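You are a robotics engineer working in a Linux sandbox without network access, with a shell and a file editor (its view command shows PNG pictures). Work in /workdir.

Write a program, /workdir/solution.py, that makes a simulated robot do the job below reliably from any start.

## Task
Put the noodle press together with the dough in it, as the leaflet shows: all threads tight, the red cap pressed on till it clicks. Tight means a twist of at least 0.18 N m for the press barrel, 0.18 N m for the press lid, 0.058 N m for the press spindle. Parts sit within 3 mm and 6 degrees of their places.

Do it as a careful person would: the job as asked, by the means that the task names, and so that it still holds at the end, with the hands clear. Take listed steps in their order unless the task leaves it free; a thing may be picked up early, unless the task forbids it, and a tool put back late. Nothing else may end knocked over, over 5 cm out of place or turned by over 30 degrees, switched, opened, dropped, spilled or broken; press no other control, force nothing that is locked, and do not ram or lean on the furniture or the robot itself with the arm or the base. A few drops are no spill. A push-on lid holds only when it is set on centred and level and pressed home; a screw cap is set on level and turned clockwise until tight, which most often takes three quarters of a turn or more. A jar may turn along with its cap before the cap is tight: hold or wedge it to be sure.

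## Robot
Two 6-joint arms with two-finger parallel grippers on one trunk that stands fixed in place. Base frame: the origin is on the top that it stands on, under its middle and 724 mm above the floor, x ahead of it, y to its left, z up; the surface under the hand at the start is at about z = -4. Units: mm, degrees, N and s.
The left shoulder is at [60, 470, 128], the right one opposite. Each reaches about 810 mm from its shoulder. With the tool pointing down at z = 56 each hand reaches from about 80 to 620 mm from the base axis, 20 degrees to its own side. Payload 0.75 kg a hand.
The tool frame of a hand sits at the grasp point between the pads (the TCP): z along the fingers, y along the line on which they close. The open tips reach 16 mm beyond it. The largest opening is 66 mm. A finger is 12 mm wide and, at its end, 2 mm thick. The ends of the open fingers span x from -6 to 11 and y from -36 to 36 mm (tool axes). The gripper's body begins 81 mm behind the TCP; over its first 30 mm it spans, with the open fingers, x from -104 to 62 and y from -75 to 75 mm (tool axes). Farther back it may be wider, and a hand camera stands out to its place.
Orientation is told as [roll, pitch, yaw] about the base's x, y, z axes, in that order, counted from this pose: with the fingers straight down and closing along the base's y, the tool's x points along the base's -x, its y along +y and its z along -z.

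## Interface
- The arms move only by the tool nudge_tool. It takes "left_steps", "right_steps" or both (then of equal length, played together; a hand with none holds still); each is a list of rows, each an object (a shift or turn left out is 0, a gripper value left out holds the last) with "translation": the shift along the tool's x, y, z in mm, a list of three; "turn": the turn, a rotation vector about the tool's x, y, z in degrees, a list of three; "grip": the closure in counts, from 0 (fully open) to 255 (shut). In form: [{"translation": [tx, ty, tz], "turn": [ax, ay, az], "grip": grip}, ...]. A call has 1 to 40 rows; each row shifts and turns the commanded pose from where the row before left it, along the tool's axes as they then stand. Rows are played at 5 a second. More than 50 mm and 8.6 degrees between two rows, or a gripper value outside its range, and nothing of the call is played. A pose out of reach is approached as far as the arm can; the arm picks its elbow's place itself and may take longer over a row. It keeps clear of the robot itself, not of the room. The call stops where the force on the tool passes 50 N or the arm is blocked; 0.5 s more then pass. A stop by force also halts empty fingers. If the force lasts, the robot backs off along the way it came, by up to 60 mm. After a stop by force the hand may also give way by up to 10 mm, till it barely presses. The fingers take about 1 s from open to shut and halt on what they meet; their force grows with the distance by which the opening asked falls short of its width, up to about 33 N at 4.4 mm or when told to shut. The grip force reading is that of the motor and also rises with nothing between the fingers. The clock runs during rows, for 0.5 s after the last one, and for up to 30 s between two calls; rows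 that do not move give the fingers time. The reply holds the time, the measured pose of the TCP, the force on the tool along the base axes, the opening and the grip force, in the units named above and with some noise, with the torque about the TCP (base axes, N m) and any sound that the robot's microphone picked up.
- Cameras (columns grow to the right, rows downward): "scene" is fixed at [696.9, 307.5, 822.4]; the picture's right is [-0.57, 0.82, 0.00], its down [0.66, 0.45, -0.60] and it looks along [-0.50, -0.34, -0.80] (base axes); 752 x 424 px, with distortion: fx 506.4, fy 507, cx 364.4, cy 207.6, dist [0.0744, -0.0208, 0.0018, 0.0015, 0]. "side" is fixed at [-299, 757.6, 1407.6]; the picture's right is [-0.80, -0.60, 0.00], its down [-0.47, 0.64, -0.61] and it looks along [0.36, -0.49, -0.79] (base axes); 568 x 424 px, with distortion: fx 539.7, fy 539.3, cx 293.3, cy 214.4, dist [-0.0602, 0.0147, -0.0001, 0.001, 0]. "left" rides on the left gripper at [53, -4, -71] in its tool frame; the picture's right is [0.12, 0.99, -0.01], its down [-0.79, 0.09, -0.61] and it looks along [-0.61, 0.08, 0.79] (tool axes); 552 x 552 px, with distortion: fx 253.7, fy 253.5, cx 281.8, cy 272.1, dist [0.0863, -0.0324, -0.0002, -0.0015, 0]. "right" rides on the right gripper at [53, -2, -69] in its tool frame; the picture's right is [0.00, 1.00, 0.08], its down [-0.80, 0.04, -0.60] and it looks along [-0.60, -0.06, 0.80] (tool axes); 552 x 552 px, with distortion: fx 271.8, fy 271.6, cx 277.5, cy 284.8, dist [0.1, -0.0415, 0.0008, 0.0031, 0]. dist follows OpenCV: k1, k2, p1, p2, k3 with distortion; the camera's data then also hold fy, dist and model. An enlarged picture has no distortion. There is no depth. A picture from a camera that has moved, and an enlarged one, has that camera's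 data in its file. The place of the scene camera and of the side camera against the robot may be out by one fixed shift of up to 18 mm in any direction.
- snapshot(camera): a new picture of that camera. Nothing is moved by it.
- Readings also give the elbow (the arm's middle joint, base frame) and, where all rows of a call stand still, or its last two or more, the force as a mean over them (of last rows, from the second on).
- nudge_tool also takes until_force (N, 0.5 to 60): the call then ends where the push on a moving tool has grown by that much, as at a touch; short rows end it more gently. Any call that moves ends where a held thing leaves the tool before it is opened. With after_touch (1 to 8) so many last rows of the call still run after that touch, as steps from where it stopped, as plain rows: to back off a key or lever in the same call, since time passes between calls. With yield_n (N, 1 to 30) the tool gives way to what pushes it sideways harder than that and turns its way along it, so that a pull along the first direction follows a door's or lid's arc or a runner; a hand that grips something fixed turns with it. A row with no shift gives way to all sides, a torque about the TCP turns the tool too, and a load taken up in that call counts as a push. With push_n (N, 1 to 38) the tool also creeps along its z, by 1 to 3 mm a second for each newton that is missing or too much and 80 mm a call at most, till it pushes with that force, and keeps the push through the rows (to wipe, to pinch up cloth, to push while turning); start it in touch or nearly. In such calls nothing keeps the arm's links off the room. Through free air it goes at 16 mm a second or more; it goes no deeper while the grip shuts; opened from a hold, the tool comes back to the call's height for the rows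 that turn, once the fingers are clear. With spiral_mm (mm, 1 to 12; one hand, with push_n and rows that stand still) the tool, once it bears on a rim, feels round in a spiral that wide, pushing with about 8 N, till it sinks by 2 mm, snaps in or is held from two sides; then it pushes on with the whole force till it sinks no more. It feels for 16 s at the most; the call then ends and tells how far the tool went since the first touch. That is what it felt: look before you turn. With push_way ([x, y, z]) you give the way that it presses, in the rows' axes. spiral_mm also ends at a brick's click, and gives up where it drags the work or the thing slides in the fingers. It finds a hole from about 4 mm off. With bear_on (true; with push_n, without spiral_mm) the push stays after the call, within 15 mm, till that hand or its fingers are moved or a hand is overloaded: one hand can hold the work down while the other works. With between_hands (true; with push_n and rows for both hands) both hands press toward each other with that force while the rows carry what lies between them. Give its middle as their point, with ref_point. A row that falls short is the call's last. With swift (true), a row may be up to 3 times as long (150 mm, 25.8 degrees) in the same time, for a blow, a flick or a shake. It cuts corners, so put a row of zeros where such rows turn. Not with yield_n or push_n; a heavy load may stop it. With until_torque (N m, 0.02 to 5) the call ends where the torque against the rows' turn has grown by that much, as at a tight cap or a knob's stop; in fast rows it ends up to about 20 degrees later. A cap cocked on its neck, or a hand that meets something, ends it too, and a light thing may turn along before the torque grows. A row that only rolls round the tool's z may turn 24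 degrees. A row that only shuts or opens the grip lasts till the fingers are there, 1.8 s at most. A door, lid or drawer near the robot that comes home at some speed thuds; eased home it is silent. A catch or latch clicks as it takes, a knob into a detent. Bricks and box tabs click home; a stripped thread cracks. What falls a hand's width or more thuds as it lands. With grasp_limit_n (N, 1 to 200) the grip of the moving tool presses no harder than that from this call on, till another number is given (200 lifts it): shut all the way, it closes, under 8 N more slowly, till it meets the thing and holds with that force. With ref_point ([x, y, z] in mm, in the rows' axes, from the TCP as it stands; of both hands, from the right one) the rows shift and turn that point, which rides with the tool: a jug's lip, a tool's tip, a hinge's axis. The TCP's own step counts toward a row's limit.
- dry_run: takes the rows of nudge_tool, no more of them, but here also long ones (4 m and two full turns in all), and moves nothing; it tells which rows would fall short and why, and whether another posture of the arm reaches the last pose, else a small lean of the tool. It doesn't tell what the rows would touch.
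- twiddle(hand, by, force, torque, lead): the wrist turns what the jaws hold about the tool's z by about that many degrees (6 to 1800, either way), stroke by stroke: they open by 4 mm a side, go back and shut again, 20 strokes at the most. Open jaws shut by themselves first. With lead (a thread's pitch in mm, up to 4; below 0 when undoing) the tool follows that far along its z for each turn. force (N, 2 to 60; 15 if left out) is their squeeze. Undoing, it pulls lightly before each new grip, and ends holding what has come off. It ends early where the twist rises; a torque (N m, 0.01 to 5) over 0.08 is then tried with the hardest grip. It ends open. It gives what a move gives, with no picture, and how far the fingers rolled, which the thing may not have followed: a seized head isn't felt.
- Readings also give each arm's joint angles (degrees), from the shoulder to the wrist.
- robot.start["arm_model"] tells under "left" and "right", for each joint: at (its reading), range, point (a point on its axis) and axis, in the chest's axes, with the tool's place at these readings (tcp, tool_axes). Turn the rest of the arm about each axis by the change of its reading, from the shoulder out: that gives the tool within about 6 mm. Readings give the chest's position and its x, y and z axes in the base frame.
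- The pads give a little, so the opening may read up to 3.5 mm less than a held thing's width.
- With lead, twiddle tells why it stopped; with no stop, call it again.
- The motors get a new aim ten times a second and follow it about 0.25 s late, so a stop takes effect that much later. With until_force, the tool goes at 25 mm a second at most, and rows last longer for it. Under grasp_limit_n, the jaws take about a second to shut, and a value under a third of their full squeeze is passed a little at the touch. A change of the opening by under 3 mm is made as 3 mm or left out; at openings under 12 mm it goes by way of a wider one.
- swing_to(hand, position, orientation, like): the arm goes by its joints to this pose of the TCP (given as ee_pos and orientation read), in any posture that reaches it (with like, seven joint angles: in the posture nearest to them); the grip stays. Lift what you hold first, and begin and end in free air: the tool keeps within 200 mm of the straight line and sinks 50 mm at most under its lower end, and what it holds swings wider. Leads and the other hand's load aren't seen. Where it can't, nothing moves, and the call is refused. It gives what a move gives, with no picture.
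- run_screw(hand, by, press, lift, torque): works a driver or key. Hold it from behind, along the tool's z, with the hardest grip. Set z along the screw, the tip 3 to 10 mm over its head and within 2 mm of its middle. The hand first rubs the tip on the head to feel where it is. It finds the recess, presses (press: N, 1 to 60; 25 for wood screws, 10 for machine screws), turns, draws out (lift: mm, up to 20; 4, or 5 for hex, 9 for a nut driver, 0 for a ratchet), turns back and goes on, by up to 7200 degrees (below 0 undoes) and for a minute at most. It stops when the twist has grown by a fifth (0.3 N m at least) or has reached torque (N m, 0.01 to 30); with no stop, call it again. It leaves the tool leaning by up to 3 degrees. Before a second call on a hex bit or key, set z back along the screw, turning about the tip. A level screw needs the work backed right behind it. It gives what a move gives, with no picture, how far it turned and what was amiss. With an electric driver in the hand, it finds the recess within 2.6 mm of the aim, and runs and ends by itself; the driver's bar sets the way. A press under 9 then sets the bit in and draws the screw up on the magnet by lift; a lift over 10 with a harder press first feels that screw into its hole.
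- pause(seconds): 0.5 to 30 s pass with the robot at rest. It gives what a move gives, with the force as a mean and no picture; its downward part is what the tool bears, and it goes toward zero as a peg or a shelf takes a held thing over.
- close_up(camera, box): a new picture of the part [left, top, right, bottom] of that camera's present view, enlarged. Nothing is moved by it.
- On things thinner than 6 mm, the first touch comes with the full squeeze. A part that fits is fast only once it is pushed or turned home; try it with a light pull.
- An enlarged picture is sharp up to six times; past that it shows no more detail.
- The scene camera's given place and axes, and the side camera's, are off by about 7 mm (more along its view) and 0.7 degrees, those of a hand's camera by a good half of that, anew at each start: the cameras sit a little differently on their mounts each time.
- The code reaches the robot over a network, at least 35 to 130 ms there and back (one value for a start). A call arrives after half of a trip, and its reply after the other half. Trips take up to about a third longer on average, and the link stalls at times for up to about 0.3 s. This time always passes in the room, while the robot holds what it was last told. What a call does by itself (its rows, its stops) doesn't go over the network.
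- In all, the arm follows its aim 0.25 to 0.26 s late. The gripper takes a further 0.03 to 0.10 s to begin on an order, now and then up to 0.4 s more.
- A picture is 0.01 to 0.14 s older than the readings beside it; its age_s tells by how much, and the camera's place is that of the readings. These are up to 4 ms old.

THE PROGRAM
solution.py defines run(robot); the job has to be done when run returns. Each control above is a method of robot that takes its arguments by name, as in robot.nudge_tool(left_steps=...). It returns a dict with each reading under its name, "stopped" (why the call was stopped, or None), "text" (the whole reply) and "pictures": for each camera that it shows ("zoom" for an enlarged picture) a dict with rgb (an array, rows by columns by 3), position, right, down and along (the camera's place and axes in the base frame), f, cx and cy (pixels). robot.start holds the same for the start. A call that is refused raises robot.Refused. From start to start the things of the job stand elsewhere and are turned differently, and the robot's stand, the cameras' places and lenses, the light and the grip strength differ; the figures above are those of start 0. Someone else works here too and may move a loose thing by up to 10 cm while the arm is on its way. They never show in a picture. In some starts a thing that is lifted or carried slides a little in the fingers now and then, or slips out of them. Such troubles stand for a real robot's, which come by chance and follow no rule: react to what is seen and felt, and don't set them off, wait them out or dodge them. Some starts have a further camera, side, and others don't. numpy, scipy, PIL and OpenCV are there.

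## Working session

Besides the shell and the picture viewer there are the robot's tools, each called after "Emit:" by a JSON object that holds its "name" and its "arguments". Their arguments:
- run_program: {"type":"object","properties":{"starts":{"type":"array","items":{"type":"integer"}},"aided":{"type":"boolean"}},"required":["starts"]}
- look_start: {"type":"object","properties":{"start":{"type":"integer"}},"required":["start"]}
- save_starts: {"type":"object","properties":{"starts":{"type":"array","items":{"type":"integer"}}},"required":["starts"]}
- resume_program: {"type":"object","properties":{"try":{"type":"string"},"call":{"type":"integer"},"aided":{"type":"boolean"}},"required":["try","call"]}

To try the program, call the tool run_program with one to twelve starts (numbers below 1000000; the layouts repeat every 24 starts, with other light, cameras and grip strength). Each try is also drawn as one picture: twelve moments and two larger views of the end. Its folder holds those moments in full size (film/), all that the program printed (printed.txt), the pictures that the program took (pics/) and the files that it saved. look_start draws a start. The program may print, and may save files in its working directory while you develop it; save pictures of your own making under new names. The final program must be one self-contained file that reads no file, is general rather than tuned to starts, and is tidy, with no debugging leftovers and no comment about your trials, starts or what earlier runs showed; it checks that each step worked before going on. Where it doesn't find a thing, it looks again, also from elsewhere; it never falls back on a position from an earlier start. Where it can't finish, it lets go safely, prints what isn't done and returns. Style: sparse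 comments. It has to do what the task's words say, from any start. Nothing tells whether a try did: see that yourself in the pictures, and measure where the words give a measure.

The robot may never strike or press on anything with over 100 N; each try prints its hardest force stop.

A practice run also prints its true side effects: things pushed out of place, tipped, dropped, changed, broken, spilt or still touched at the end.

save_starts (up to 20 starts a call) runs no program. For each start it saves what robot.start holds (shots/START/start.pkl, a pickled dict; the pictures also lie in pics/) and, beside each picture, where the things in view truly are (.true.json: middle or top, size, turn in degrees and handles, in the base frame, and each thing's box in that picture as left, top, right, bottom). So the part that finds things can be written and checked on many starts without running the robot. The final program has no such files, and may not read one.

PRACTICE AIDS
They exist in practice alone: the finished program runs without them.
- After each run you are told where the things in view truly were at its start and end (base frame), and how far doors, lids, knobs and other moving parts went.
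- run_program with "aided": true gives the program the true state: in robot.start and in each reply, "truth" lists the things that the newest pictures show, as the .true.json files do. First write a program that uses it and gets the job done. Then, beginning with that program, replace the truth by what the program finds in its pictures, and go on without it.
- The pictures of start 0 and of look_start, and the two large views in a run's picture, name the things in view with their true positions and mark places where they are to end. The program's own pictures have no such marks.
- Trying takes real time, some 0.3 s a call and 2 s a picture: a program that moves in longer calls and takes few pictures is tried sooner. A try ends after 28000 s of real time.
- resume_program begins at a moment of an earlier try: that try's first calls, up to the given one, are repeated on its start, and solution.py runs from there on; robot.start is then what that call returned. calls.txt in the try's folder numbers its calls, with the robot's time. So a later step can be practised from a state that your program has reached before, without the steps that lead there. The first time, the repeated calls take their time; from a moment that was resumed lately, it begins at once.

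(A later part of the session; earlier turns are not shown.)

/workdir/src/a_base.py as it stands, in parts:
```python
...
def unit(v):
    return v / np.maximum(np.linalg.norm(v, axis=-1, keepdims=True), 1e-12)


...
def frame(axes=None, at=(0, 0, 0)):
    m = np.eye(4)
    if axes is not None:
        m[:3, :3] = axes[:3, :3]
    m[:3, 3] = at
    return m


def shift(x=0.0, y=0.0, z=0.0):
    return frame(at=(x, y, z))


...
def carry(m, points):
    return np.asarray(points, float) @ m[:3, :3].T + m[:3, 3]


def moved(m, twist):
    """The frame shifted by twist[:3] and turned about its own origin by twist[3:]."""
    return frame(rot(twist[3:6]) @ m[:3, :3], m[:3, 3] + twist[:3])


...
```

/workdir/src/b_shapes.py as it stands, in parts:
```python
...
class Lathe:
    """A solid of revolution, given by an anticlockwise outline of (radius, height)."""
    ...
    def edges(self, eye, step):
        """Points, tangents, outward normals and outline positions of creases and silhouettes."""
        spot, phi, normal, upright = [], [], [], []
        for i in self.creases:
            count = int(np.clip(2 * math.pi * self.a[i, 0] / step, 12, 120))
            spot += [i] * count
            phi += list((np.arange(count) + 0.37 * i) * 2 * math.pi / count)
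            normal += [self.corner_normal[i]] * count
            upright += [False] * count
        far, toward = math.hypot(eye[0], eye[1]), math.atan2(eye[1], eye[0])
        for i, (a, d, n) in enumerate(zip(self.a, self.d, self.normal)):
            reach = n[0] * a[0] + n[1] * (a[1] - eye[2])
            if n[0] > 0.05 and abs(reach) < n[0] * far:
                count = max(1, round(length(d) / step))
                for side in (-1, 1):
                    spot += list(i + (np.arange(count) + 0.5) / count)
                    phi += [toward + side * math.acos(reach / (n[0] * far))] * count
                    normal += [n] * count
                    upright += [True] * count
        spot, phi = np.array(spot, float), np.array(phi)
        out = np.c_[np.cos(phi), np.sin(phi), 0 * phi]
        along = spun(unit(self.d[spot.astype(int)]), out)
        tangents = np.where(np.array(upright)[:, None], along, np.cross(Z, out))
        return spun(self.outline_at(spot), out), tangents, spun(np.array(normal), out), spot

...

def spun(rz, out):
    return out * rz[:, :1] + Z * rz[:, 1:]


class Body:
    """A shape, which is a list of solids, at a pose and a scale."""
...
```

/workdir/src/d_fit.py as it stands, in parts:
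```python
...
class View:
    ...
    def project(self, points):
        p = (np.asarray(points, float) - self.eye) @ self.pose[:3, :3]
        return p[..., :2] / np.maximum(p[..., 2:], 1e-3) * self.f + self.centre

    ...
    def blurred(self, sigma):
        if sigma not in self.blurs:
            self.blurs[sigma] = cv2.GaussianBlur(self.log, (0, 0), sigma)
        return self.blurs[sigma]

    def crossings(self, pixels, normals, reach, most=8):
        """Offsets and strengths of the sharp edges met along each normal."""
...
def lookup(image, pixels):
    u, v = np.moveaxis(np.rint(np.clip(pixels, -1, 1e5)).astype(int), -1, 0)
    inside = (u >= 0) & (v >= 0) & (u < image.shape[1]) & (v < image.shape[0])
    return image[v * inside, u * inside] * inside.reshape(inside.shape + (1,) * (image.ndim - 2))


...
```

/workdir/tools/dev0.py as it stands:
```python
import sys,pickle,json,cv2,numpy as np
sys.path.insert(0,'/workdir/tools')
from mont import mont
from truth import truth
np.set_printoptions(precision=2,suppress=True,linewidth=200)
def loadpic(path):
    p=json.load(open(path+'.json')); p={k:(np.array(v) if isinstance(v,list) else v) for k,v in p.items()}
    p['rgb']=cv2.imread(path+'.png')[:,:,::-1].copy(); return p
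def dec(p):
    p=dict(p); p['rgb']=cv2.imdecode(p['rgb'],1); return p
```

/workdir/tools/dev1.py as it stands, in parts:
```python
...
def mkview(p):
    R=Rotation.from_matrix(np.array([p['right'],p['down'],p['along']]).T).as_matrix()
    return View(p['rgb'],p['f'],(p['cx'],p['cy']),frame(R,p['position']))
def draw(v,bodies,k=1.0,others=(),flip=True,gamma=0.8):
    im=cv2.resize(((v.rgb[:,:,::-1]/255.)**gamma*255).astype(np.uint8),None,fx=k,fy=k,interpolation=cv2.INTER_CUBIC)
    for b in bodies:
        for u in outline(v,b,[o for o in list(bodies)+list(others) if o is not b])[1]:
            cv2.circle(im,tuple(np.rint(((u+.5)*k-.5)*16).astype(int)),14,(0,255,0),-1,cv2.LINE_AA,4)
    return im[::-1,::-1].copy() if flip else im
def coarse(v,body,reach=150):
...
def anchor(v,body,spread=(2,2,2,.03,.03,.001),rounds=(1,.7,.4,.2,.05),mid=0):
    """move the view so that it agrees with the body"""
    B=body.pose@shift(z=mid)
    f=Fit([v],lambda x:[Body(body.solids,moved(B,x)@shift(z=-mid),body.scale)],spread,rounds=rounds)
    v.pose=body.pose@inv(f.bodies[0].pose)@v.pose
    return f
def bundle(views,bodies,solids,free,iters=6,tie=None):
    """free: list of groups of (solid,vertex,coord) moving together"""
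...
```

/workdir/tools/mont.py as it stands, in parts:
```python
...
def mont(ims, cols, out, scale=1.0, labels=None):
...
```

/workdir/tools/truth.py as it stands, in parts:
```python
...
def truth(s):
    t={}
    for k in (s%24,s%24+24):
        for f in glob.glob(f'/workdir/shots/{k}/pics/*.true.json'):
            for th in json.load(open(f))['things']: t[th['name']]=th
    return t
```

View /workdir/v/a.jpg

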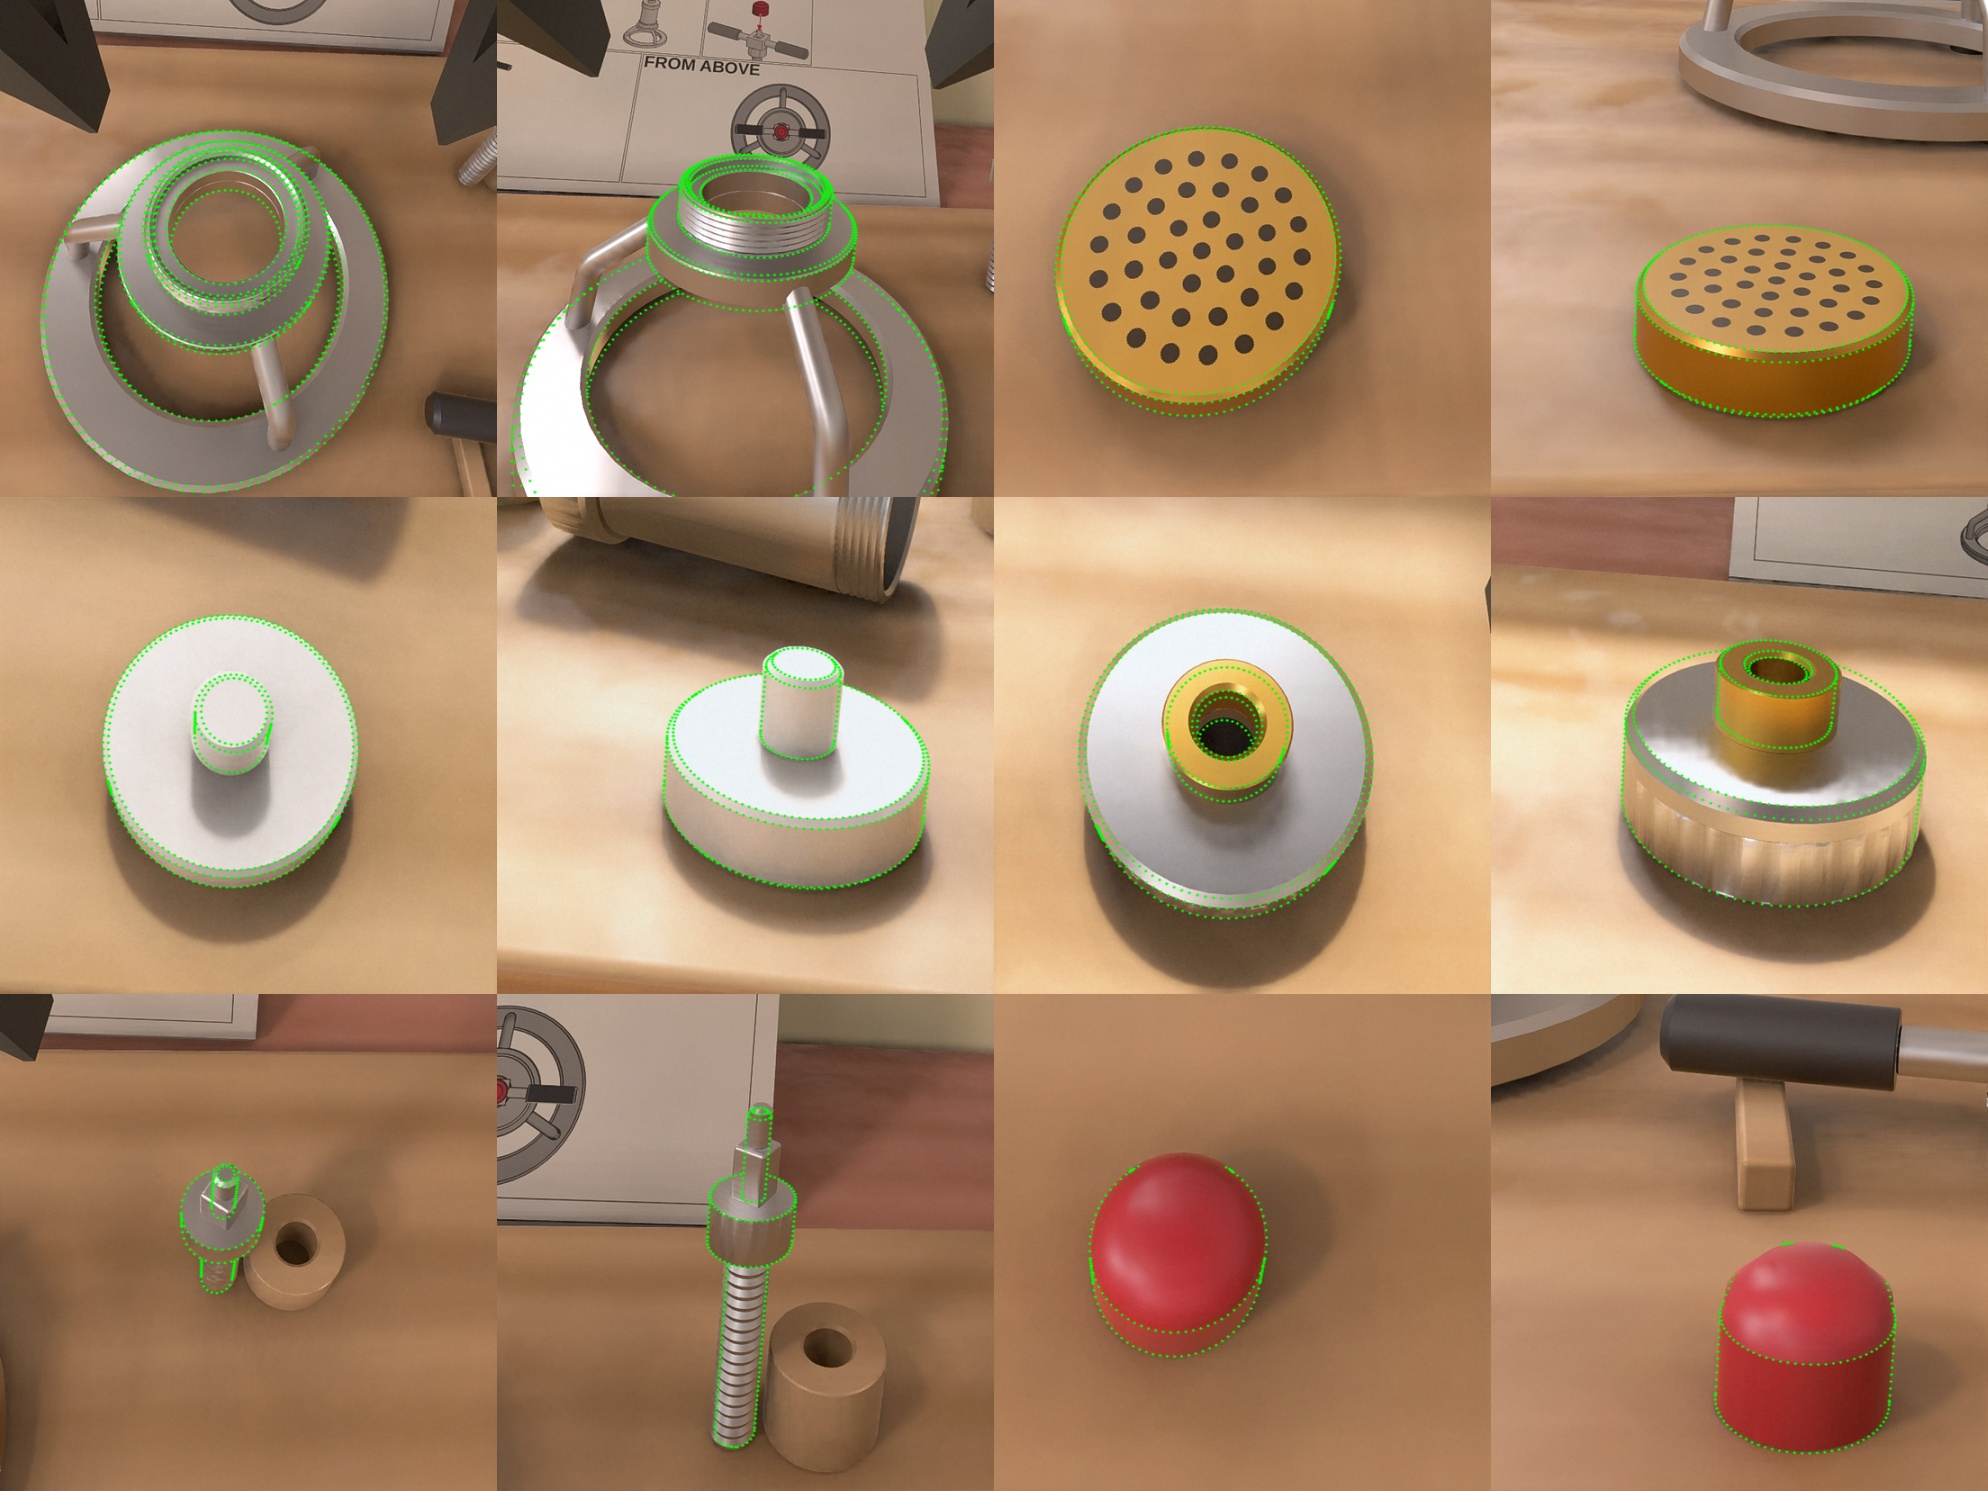

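```bash
cd /workdir && cat > tools/m2.py <<'E'
from dev1 import *
from scipy.optimize import least_squares
def ori2R(o): return Rotation.from_euler('xyz',o,degrees=True).as_matrix()@DOWN
def undist(p):
    if 'dist' in p:
        K=np.array([[p['f'],0,p['cx']],[0,p['fy'],p['cy']],[0,0,1]]);K2=K.copy();K2[1,1]=p['f']
        p=dict(p);p['rgb']=cv2.undistort(p['rgb'],K,np.array(p['dist']),None,K2)
    return p
G=[]
for st in (2,4,11):
    s,log=pickle.load(open(f'runs/004_start{st}/log.pkl','rb'))
    for hh in('left','right'):
        g=[]
        for i,(n,k,r) in enumerate(log):
            if n=='nudge_tool' and list(k)[0][:-6]==hh and r[hh+'_finger_gap']>10:
                for j in (1,2):
                    v=mkview(dec(log[i+j][2]['pictures']['zoom'])); v.pose=inv(frame(ori2R(r[hh+'_orientation']),r[hh+'_ee_pos']))@v.pose
                    g.append([v,r[hh+'_finger_gap']])
        for v,_ in g: v.pose=g[0][0].pose
        G.append(g)
for st in range(40):
    r=pickle.load(open(f'shots/{st}/start.pkl','rb'))
    for hh in('left','right'):
        if st in(2,4,11): continue
        v=mkview(undist(r['pictures'][hh])); v.pose=inv(frame(ori2R(r[hh+'_orientation']),r[hh+'_ee_pos']))@v.pose
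        G.append([[v,r[hh+'_finger_gap']]])
M=np.array([np.r_[g[0][0].eye,g[0][0].pose[:3,2],g[0][0].f] for g in G[6:]]);print(M.mean(0),M.min(0),M.max(0))
C=np.array([[16,18,-24],[6,2,16],[6,0,16],[-6,0,16],[-20,3,-44.]])
def pts(C,gap):
    P=[];T=[]
    for sg in(-1,1):
        c=(C+[0,gap/2,0])*[1,sg,1]
        for a,b,n in zip(c,c[1:],(24,3,10,24)):
            u=np.linspace(.03,.97,n) if n>10 else np.linspace(.2,.8,n)
            P+=list(a+u[:,None]*(b-a));T+=[unit(b-a)]*n
    return np.array(P),np.array(T)
D=np.zeros((len(G),6))
def dark(v):
    if not hasattr(v,'sd'):
        m=(cv2.GaussianBlur(v.rgb.max(2),(0,0),1)<62).astype(np.uint8); m=cv2.morphologyEx(m,cv2.MORPH_OPEN,np.ones((5,5)))
        n,l,st,_=cv2.connectedComponentsWithStats(m); m=np.isin(l,[i for i in range(1,n) if st[i,4]>8000]).astype(np.uint8)
        v.sd=cv2.distanceTransform(1-m,2,5)-cv2.distanceTransform(m,2,5)
    return v.sd
free=[(0,0),(0,1),(1,0),(1,1),(2,0),(2,1),(2,2),(3,0),(3,1),(3,2),(4,0),(4,1),(1,2)]
sp=np.array([2.5]*3+[.005]*3)
for it in range(22):
    n=len(free); H=np.eye(n)*.05; B=np.zeros(n); keep=[];sup=[]
    for gi,g in enumerate(G):
        A=[];b=[];W=[]
        for v,gap in g:
            P,T=pts(C,gap); m=frame(at=v.eye); tf=lambda d:moved(m,d)@inv(m)
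            px=v.project(carry(tf(D[gi]),P)); nr=unit(v.project(carry(tf(D[gi]),P+.01*T))-px)[:,::-1]*[1,-1]
            J=[]
            for (a,c) in free:
                C2=C.copy();C2[a,c]+=1e-3;J.append(((v.project(carry(tf(D[gi]),pts(C2,gap)[0]))-px)*nr).sum(1)*1e3)
            for e in np.eye(6): J.append(((v.project(carry(tf(D[gi]+1e-3*e*sp),P))-px)*nr).sum(1)*1e3)
            ok=lookup(v.free,px)>0
            if it<10:
                sd=dark(v); d=lookup(sd,px); gr=(lookup(sd,px+3*nr)-lookup(sd,px-3*nr))/6
                t=-d*np.sign(gr); w=ok*(abs(gr)>.6)/(1+(d/(40*.75**it))**2)*.02
            else:
                at,s_=v.crossings(px,nr,12); w=s_*np.exp(-.5*(at/max(1,4*.8**(it-10)))**2); w/=w.sum(1,keepdims=True)+.25; t=(w*at).sum(1)/(w.sum(1)+1e-9); w=w.sum(1)*ok
                sup.append(np.sqrt((w*t*t).sum()/w.sum()))
            A.append(np.array(J).T);b.append(t);W.append(w)
        A=np.vstack(A);b=np.concatenate(b);W=np.concatenate(W)
        h=(A.T*W)@A; r=(A.T*W)@b; h[n:,n:]+=np.eye(6); r[n:]-=D[gi]/sp
        hi=np.linalg.inv(h[n:,n:]); H+=h[:n,:n]-h[:n,n:]@hi@h[n:,:n]; B+=r[:n]-h[:n,n:]@hi@r[n:]; keep.append((hi,h[n:,:n],r[n:]))
    d=np.linalg.solve(H,B)
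    for (a,c),x in zip(free,d): C[a,c]+=x
    for gi,(hi,hh,r) in enumerate(keep): D[gi]+=hi@(r-hh@d)*sp
    if it in(9,21): print(C,np.median(sup) if sup else 0)
print(D[:6]*[1,1,1,57,57,57],np.median(D,0),D.std(0)*[1,1,1,57,57,57]); print(np.sort(np.linalg.norm(D[:,:3],axis=1)).round(1))
pickle.dump((C,D[:6]),open('v/finger.pkl','wb'))
ims=[]
for gi,k in((0,0),(2,5),(3,6),(10,0),(17,0),(30,0)):
    v,gap=G[gi][k]; im=((v.rgb[:,:,::-1]/255.)**.7*255).astype(np.uint8); m=frame(at=v.eye)
    for u in v.project(carry(moved(m,D[gi])@inv(m),pts(C,gap)[0])): cv2.circle(im,tuple(np.rint(u).astype(int)),1,(0,255,0),-1)
    ims.append(im)
mont(ims,3,'v/a.jpg',.9)
E
time python3 tools/m2.py
```

```text
[ 50.24   0.61 -69.96  -0.57   0.     0.82 261.65] [ 42.68  -8.29 -73.47  -0.64  -0.09   0.77 221.2 ] [ 56.72   9.88 -66.32  -0.5    0.11   0.87 293.7 ]
[[ 15.6   18.94 -24.  ]
 [  7.68   1.55  14.95]
 [  7.3    0.58  15.2 ]
 [ -1.48   0.28  14.26]
 [-22.07   5.83 -44.  ]] 0
[[ 16.27  18.98 -24.  ]
 [  8.49   1.68  15.09]
 [  8.56   0.01  15.04]
 [ -1.19  -0.11  14.79]
 [-22.61   5.85 -44.  ]] 0.18860052910522407
[[ -0.78   2.13   3.75  -0.23   0.25   0.68]
 [ -3.91  -1.     3.85  -0.27   0.18  -0.26]
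 [  0.36   1.32   2.84   0.06   0.34  -0.04]
 [  2.    -0.43  -5.42  -0.17   0.13   0.02]
 [  0.61  -3.29 -11.2    0.11   0.02   0.02]
 [ -4.16  -3.3    7.7    0.34   0.01   0.02]] [ 0.08  0.01  0.44  0.   -0.    0.  ] [3.19 2.66 4.65 0.22 0.17 0.43]
[ 0.5  0.7  0.8  1.7  2.1  2.5  2.6  2.7  2.8  2.9  2.9  3.1  3.2  3.2  3.3  3.5  3.6  3.7  3.7  3.7  3.7  3.8  3.9  4.   4.   4.1  4.1  4.2  4.2  4.4  4.4  4.6  4.6  4.7  4.7  4.7  4.8  4.8  4.9
  4.9  4.9  4.9  5.1  5.2  5.2  5.2  5.2  5.3  5.4  5.6  5.6  5.6  5.7  5.8  6.2  6.3  6.3  6.3  6.4  6.4  6.6  6.7  6.8  6.9  7.1  7.2  7.3  7.5  7.6  7.7  8.6  8.9  9.4  9.5 11.1 11.7 14.  14.1
 14.6 14.9]
real	0m13.560s
user	0m12.262s
sys	0m1.689s
```

View /workdir/v/a.jpg

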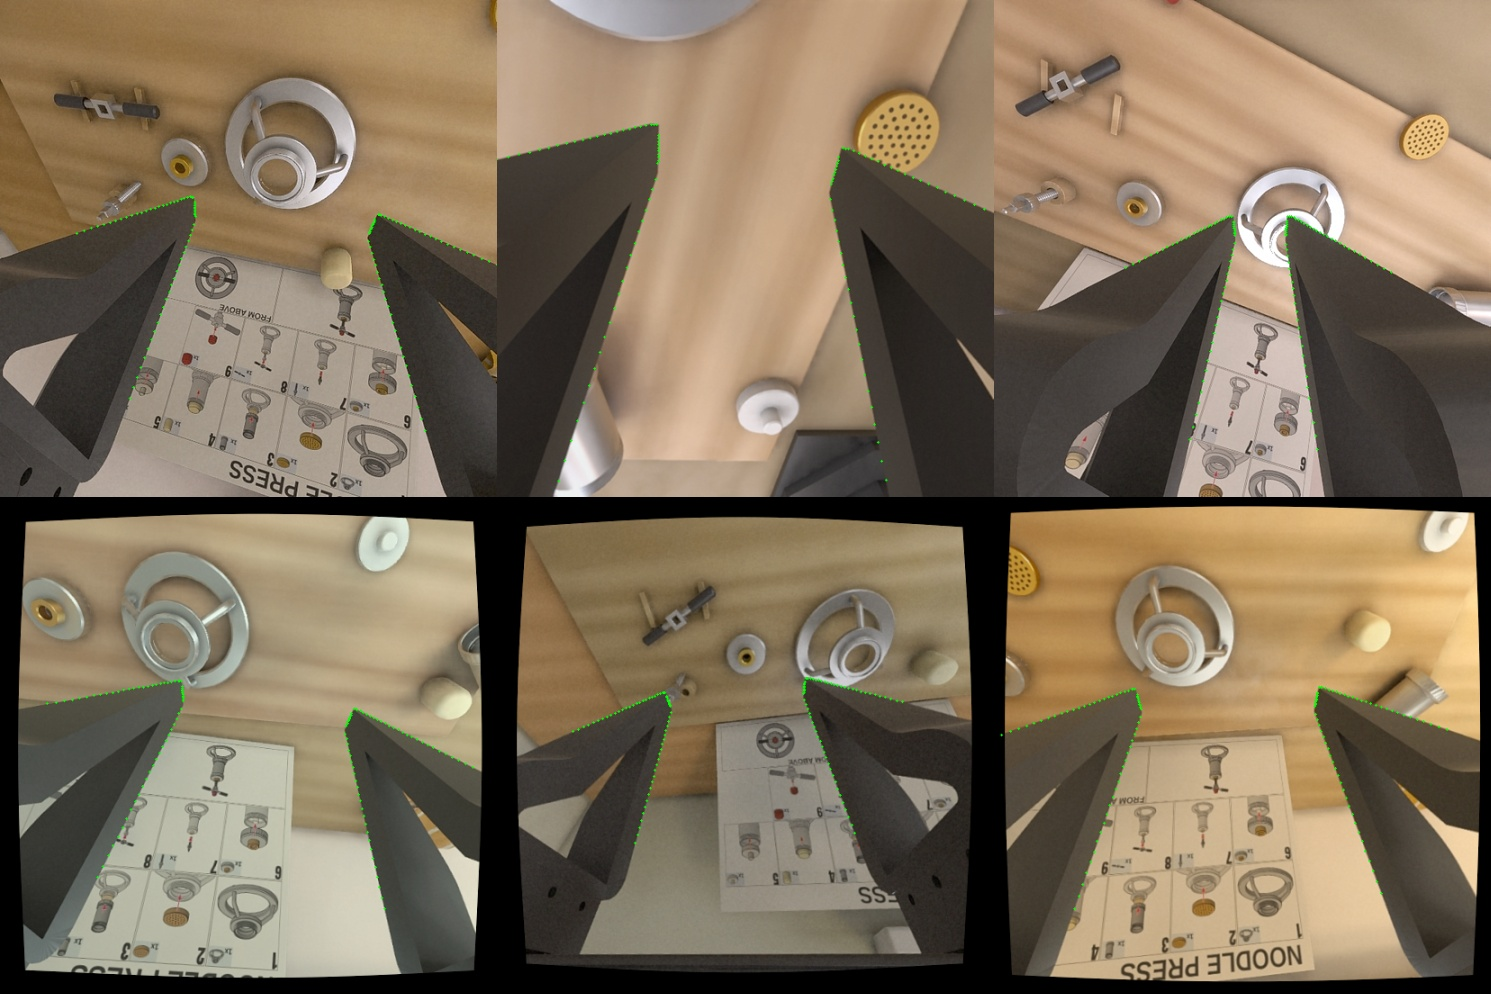

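```bash
cd /workdir && python3 - <<'E'
import re
p='src/b_shapes.py'; s=open(p).read()
s=s.replace('''        for i in self.creases:
            count = int(np.clip(2 * math.pi * self.a[i, 0] / step, 12, 120))
            spot += [i] * count
            phi += list((np.arange(count) + 0.37 * i) * 2 * math.pi / count)
            normal += [self.corner_normal[i]] * count
            upright += [False] * count
        far, toward = math.hypot(eye[0], eye[1]), math.atan2(eye[1], eye[0])
''','''        far, toward = math.hypot(eye[0], eye[1]), math.atan2(eye[1], eye[0])
        for i, (r, z) in enumerate(self.a):
            count = int(np.clip(2 * math.pi * r / step, 12, 120)) if r > 0 else 0
            ring = (np.arange(count) + 0.37 * i) * 2 * math.pi / max(count, 1)
            if i not in self.creases:
                facing = np.c_[far * np.cos(ring - toward) - r, 0 * ring + eye[2] - z] @ self.normal[[i - 1, i]].T
                ring = ring[facing.prod(axis=1) < 0]
            spot += [i] * len(ring)
            phi += list(ring)
            normal += [self.corner_normal[i]] * len(ring)
            upright += [False] * len(ring)
''')
s=s.replace('''def spun(''','''class Fingers:
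    """The outline of both fingers as the hand's own camera sees it, in the tool frame."""

    CORNERS = np.array([[16.27, 18.98, -24], [8.49, 1.68, 15.09], [8.56, 0.01, 15.04],
                        [-1.19, -0.11, 14.79], [-22.61, 5.85, -44]])
    place = np.eye(4)

    def __init__(self, gap):
        self.sides = [(self.CORNERS + Y * gap / 2) * [1, side, 1] for side in (-1, 1)]

    def edges(self, eye, step):
        rows = [(a + u * (b - a), unit(b - a), Z, 0)
                for side in self.sides for a, b, count in zip(side, side[1:], (24, 2, 12, 24))
                for u in np.linspace(0, 1, count + 2)[1:-1]]
        return tuple(np.array(column, float) for column in zip(*rows))

    def hides(self, points, eye):
        return np.zeros(len(points), bool)

    def cover(self, view, tool):
        for side in self.sides:
            p = view.project(carry(tool, side))
            p[[0, 4]] = p[[1, 3]] + 12000 * unit(p[[0, 4]] - p[[1, 3]])
            cv2.fillPoly(view.free, [np.int32(p)], 0)
            cv2.polylines(view.free, [np.int32(p)], False, 0, 7)


def spun(''')
open(p,'w').write(s)
E
cat > tools/m3.py <<'E'
from dev1 import *
def ori2R(o): return Rotation.from_euler('xyz',o,degrees=True).as_matrix()@DOWN
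C,D=pickle.load(open('v/finger.pkl','rb'))
STAND = [Lathe([(50, 0), (72, 0), (72, 8.5), (70.5, 10), (50, 10)]),
         Lathe([(19.5, 54), (36, 54), (36, 61), (35, 62), (26.5, 62), (26.5, 73), (25.5, 74), (24.5, 74), (23.5, 73), (23.5, 70), (19.5, 70)])]
def views():
  for si,st in enumerate((2,4,11)):
    s,log=pickle.load(open(f'runs/004_start{st}/log.pkl','rb'))
    for i,(n,k,r) in enumerate(log):
        if n=='pause':
            h=log[i-1][1]['hand']; tool=frame(ori2R(r[h+'_orientation']),r[h+'_ee_pos']); vs=[]
            for j in (1,2):
                v=mkview(dec(log[i+j][2]['pictures']['zoom'])); v.given=v.pose; c=inv(tool)@v.pose; m=frame(at=c[:3,3]); v.gm=c
                v.mount=inv(moved(m,D[2*si+(h=='right')])@inv(m))@c; v.pose=tool@v.mount; Fingers(66).cover(v,tool); vs.append(v)
            yield st,h,r,tool,vs
if __name__=='__main__':
    V=[];B=[]
    for n,(st,h,r,tool,vs) in enumerate(views()):
        if n%3: continue
        T=truth(st); t=T['noodle press stand']; b=Body(STAND,shift(*t['centre'][:2],t['foot_top_z'][0]),T['beech board']['size'][0]/820)
        coarse(vs[0],b,45); v=vs[1]; v.pose=vs[0].pose
        f=anchor(v,b,(2,2,3,.03,.03,.001),mid=30)
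        if f.support>.5 and f.count>450: V.append(v);B.append(b)
    P=pickle.load(open('v/p003.pkl','rb'))
    for i in(35,38,38,38):
        v=mkview(loadpic(f'runs/003_start0/pics/{i:03d}_zoom'));v.pose=P[i];V.append(v);B.append(Body(STAND,shift(399,-136,7),771/820));anchor(v,B[-1],mid=30)
    print(len(V))
    r=lambda s,*v:[(s,i,0) for i in v]; z=lambda s,*v:[(s,i,1) for i in v]
    free=[r(0,0,4),z(0,2),r(0,3),z(0,3,4),r(1,0,10),z(1,0,1),r(1,1,2),z(1,2),r(1,3),z(1,3,4),r(1,4,5),z(1,5),r(1,6),z(1,6,7),r(1,7),r(1,8,9),z(1,8),z(1,9,10)]
    bundle(V,B,STAND,free,8)
    mont([draw(V[-1],[B[-1]],3)[450:1100,400:1300],cv2.resize(V[-1].rgb[::-1,::-1,::-1],None,fx=3,fy=3,interpolation=2)[450:1100,400:1300],draw(V[-4],[B[-1]],3)[420:1200,300:1200],cv2.resize(V[-4].rgb[::-1,::-1,::-1],None,fx=3,fy=3,interpolation=2)[420:1200,300:1200]],2,'v/a.jpg',.9)
E
time python3 tools/m3.py
```

```text
66
[(51.49, 0.0), (72.0, 0.0), (72.0, 8.01), (70.16, 11.44), (51.49, 11.44)]
[(18.99, 53.2), (35.85, 53.2), (35.85, 60.46), (35.92, 60.77), (25.48, 60.77), (25.48, 72.37), (25.23, 72.9), (24.7, 72.9), (23.66, 71.71), (23.66, 68.88), (18.99, 68.88)]
real	0m21.117s
user	0m21.102s
sys	0m2.272s
```

View /workdir/v/a.jpg

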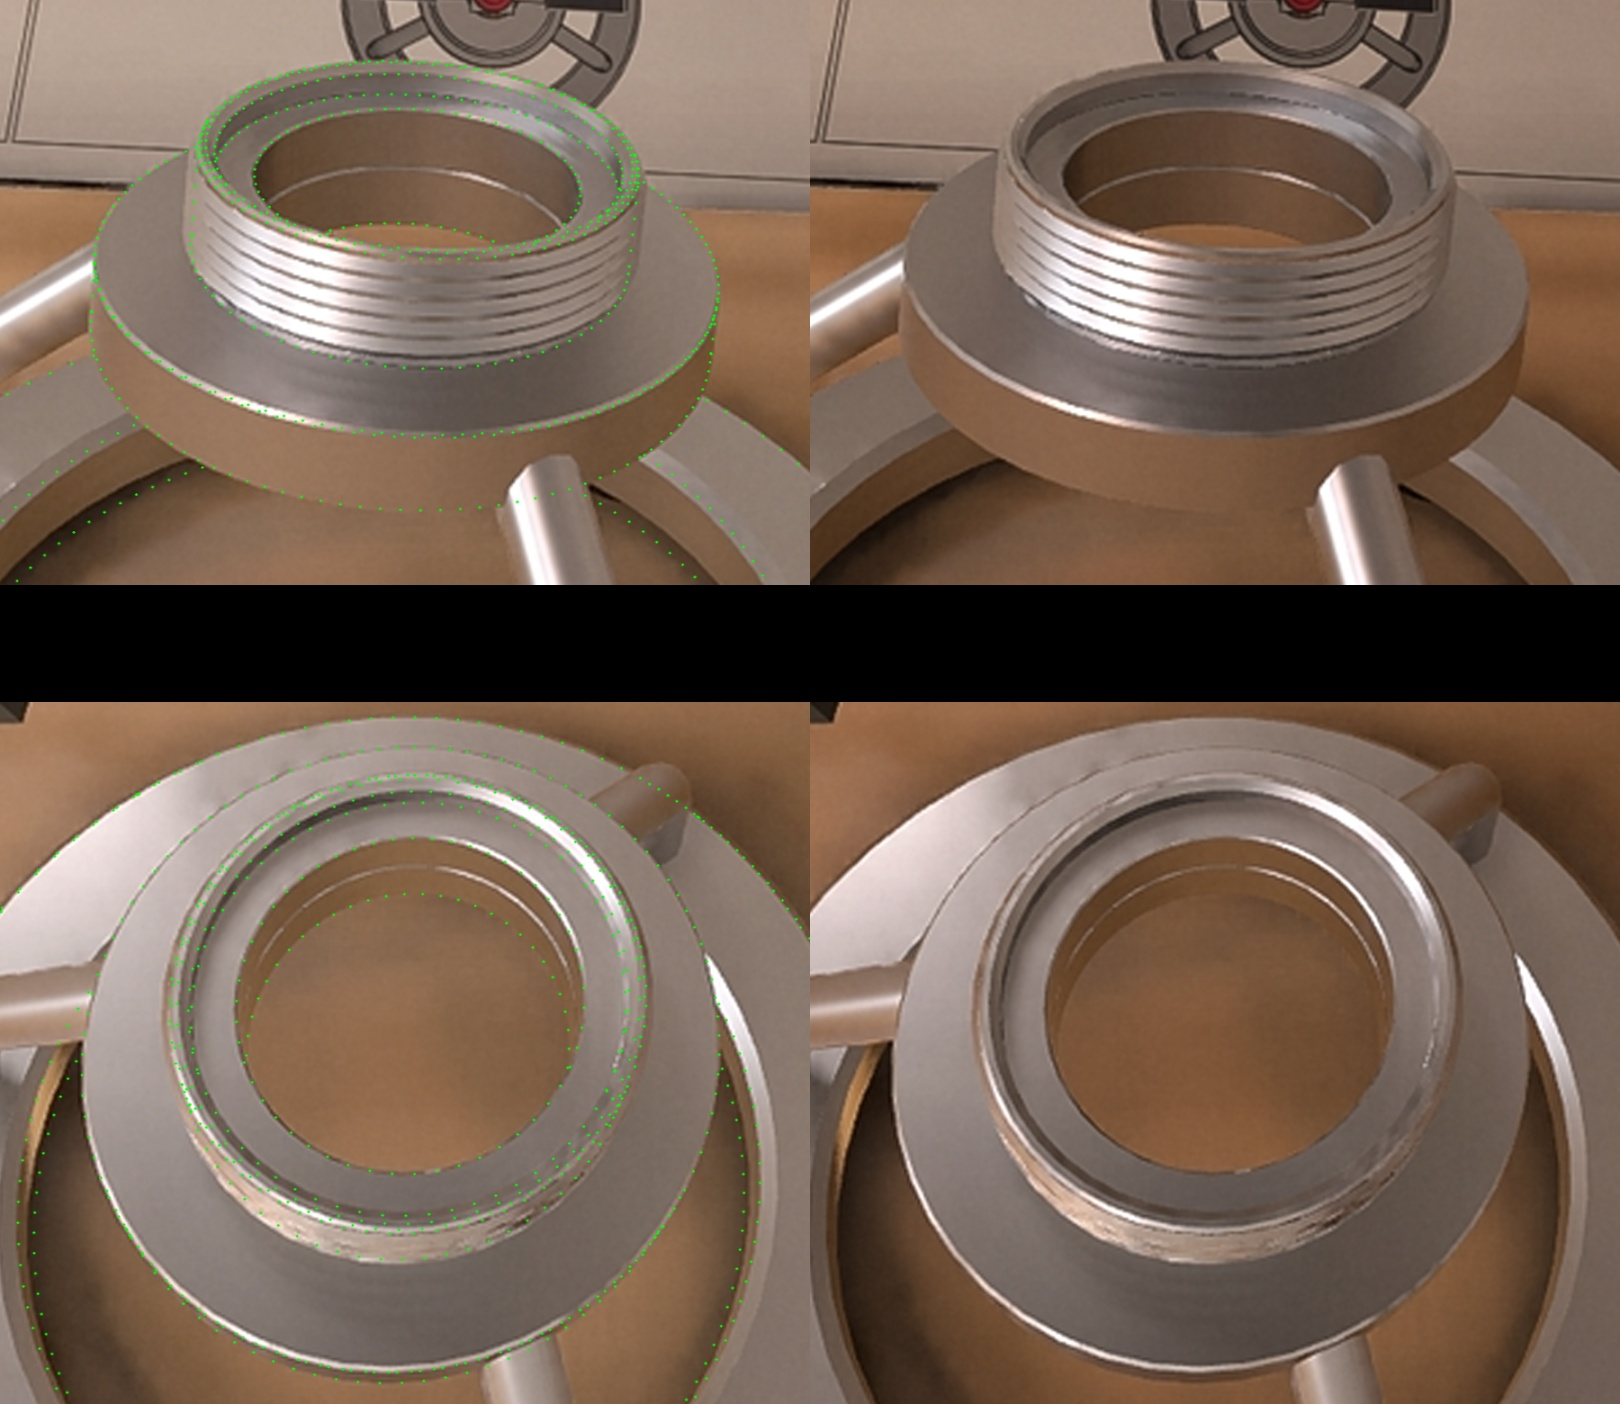

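```bash
cd /workdir && python3 - <<'E'
p='tools/m3.py'; s=open(p).read()
a=s.index('STAND = ');b=s.index('def views')
s=s[:a]+'''STAND = [Lathe([(54, 0), (72, 0), (72, 8), (70, 10), (56, 10),(54,8)]),
         Lathe([(19, 54), (36, 54), (36, 62), (26.5, 62), (26.5, 73), (25.5, 74), (24.7, 74), (23.6, 73), (23.6, 70), (19, 70),(19,62)])]
'''+s[b:]
a=s.index('    free=');b=s.index('    bundle(')
s=s[:a]+'''    free=[r(0,0,5),z(0,2),r(0,3),z(0,3,4),r(0,4),z(0,5),r(1,0,9,10),z(1,0,1),r(1,1,2),z(1,2,3),r(1,3,4),z(1,4),r(1,5),z(1,5,6),r(1,6),r(1,7,8),z(1,7),z(1,8,9),z(1,10)]
'''+s[b:]
a=s.index('    mont([draw')
s=s[:a]+'''    mont([accumulate(V,B,(45,78),(-4,18)),accumulate(V,B,(14,40),(50,78))],2,'v/a.jpg')
'''
open(p,'w').write(s)
E
cat >> tools/dev1.py <<'E'
def accumulate(V,B,rr,zz,res=.15,k=4):
    r=np.arange(*rr,res);z=np.arange(*zz,res); A=np.zeros((len(z),len(r)))
    for v,b in zip(V,B):
        im=v.blurred(.6); gx=cv2.Sobel(im,-1,1,0)/8; gy=cv2.Sobel(im,-1,0,1)/8; m=(gx*gx+gy*gy).sum(2)+0.08**2
        F=np.dstack([(gx*gx-gy*gy).sum(2)/m,(2*gx*gy).sum(2)/m])*v.free[...,None]
        for ph in np.random.rand()+np.arange(0,6.28,6.28/max(24,400//len(V))):
            o=np.array([np.cos(ph),np.sin(ph),0]); P=r[None,:,None]*o+z[:,None,None]*Z
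            px=v.project(carry(b.pose,P*b.scale)); t=unit(v.project(carry(b.pose,(P+.01*np.cross(Z,o))*b.scale))-px)
            g=cv2.remap(F,np.float32(px),None,1); A+=np.maximum(0,-(g[...,0]*(t[...,0]**2-t[...,1]**2)+g[...,1]*2*t[...,0]*t[...,1])-.5*np.hypot(g[...,0],g[...,1]))
    im=cv2.resize(cv2.applyColorMap(np.uint8(255*((A-A.min())/(A.max()-A.min()))**1.3),cv2.COLORMAP_INFERNO)[::-1],None,fx=k,fy=k,interpolation=1)
    tp=lambda a,c:(int((a-r[0])/res*k+k/2),int((z[-1]-c)/res*k+k/2))
    for a in range(int(rr[0]),int(rr[1]),2): cv2.putText(im,str(a),(tp(a,0)[0]-8,im.shape[0]-8),0,.4,(255,255,255)); cv2.line(im,(tp(a,0)[0],im.shape[0]-6),(tp(a,0)[0],im.shape[0]),(255,255,255))
    for a in range(int(zz[0]),int(zz[1]),2): cv2.putText(im,'-'+str(a),(0,tp(0,a)[1]+3),0,.4,(255,255,255))
    for s in B[0].solids: cv2.polylines(im,[np.array([tp(*a) for a in s.a])],True,(0,255,0))
    return im
E
time python3 tools/m3.py
```

```text
68
[(53.93, 0.0), (72.0, 0.0), (72.0, 8.68), (70.13, 12.01), (53.97, 12.01), (53.93, 6.88)]
[(19.02, 53.39), (35.94, 53.39), (35.94, 60.9), (25.53, 60.9), (25.53, 72.16), (25.21, 72.81), (24.88, 72.81), (23.74, 71.74), (23.74, 69.0), (19.02, 69.0), (19.02, 60.55)]
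real	0m35.374s
user	0m35.361s
sys	0m2.516s
```

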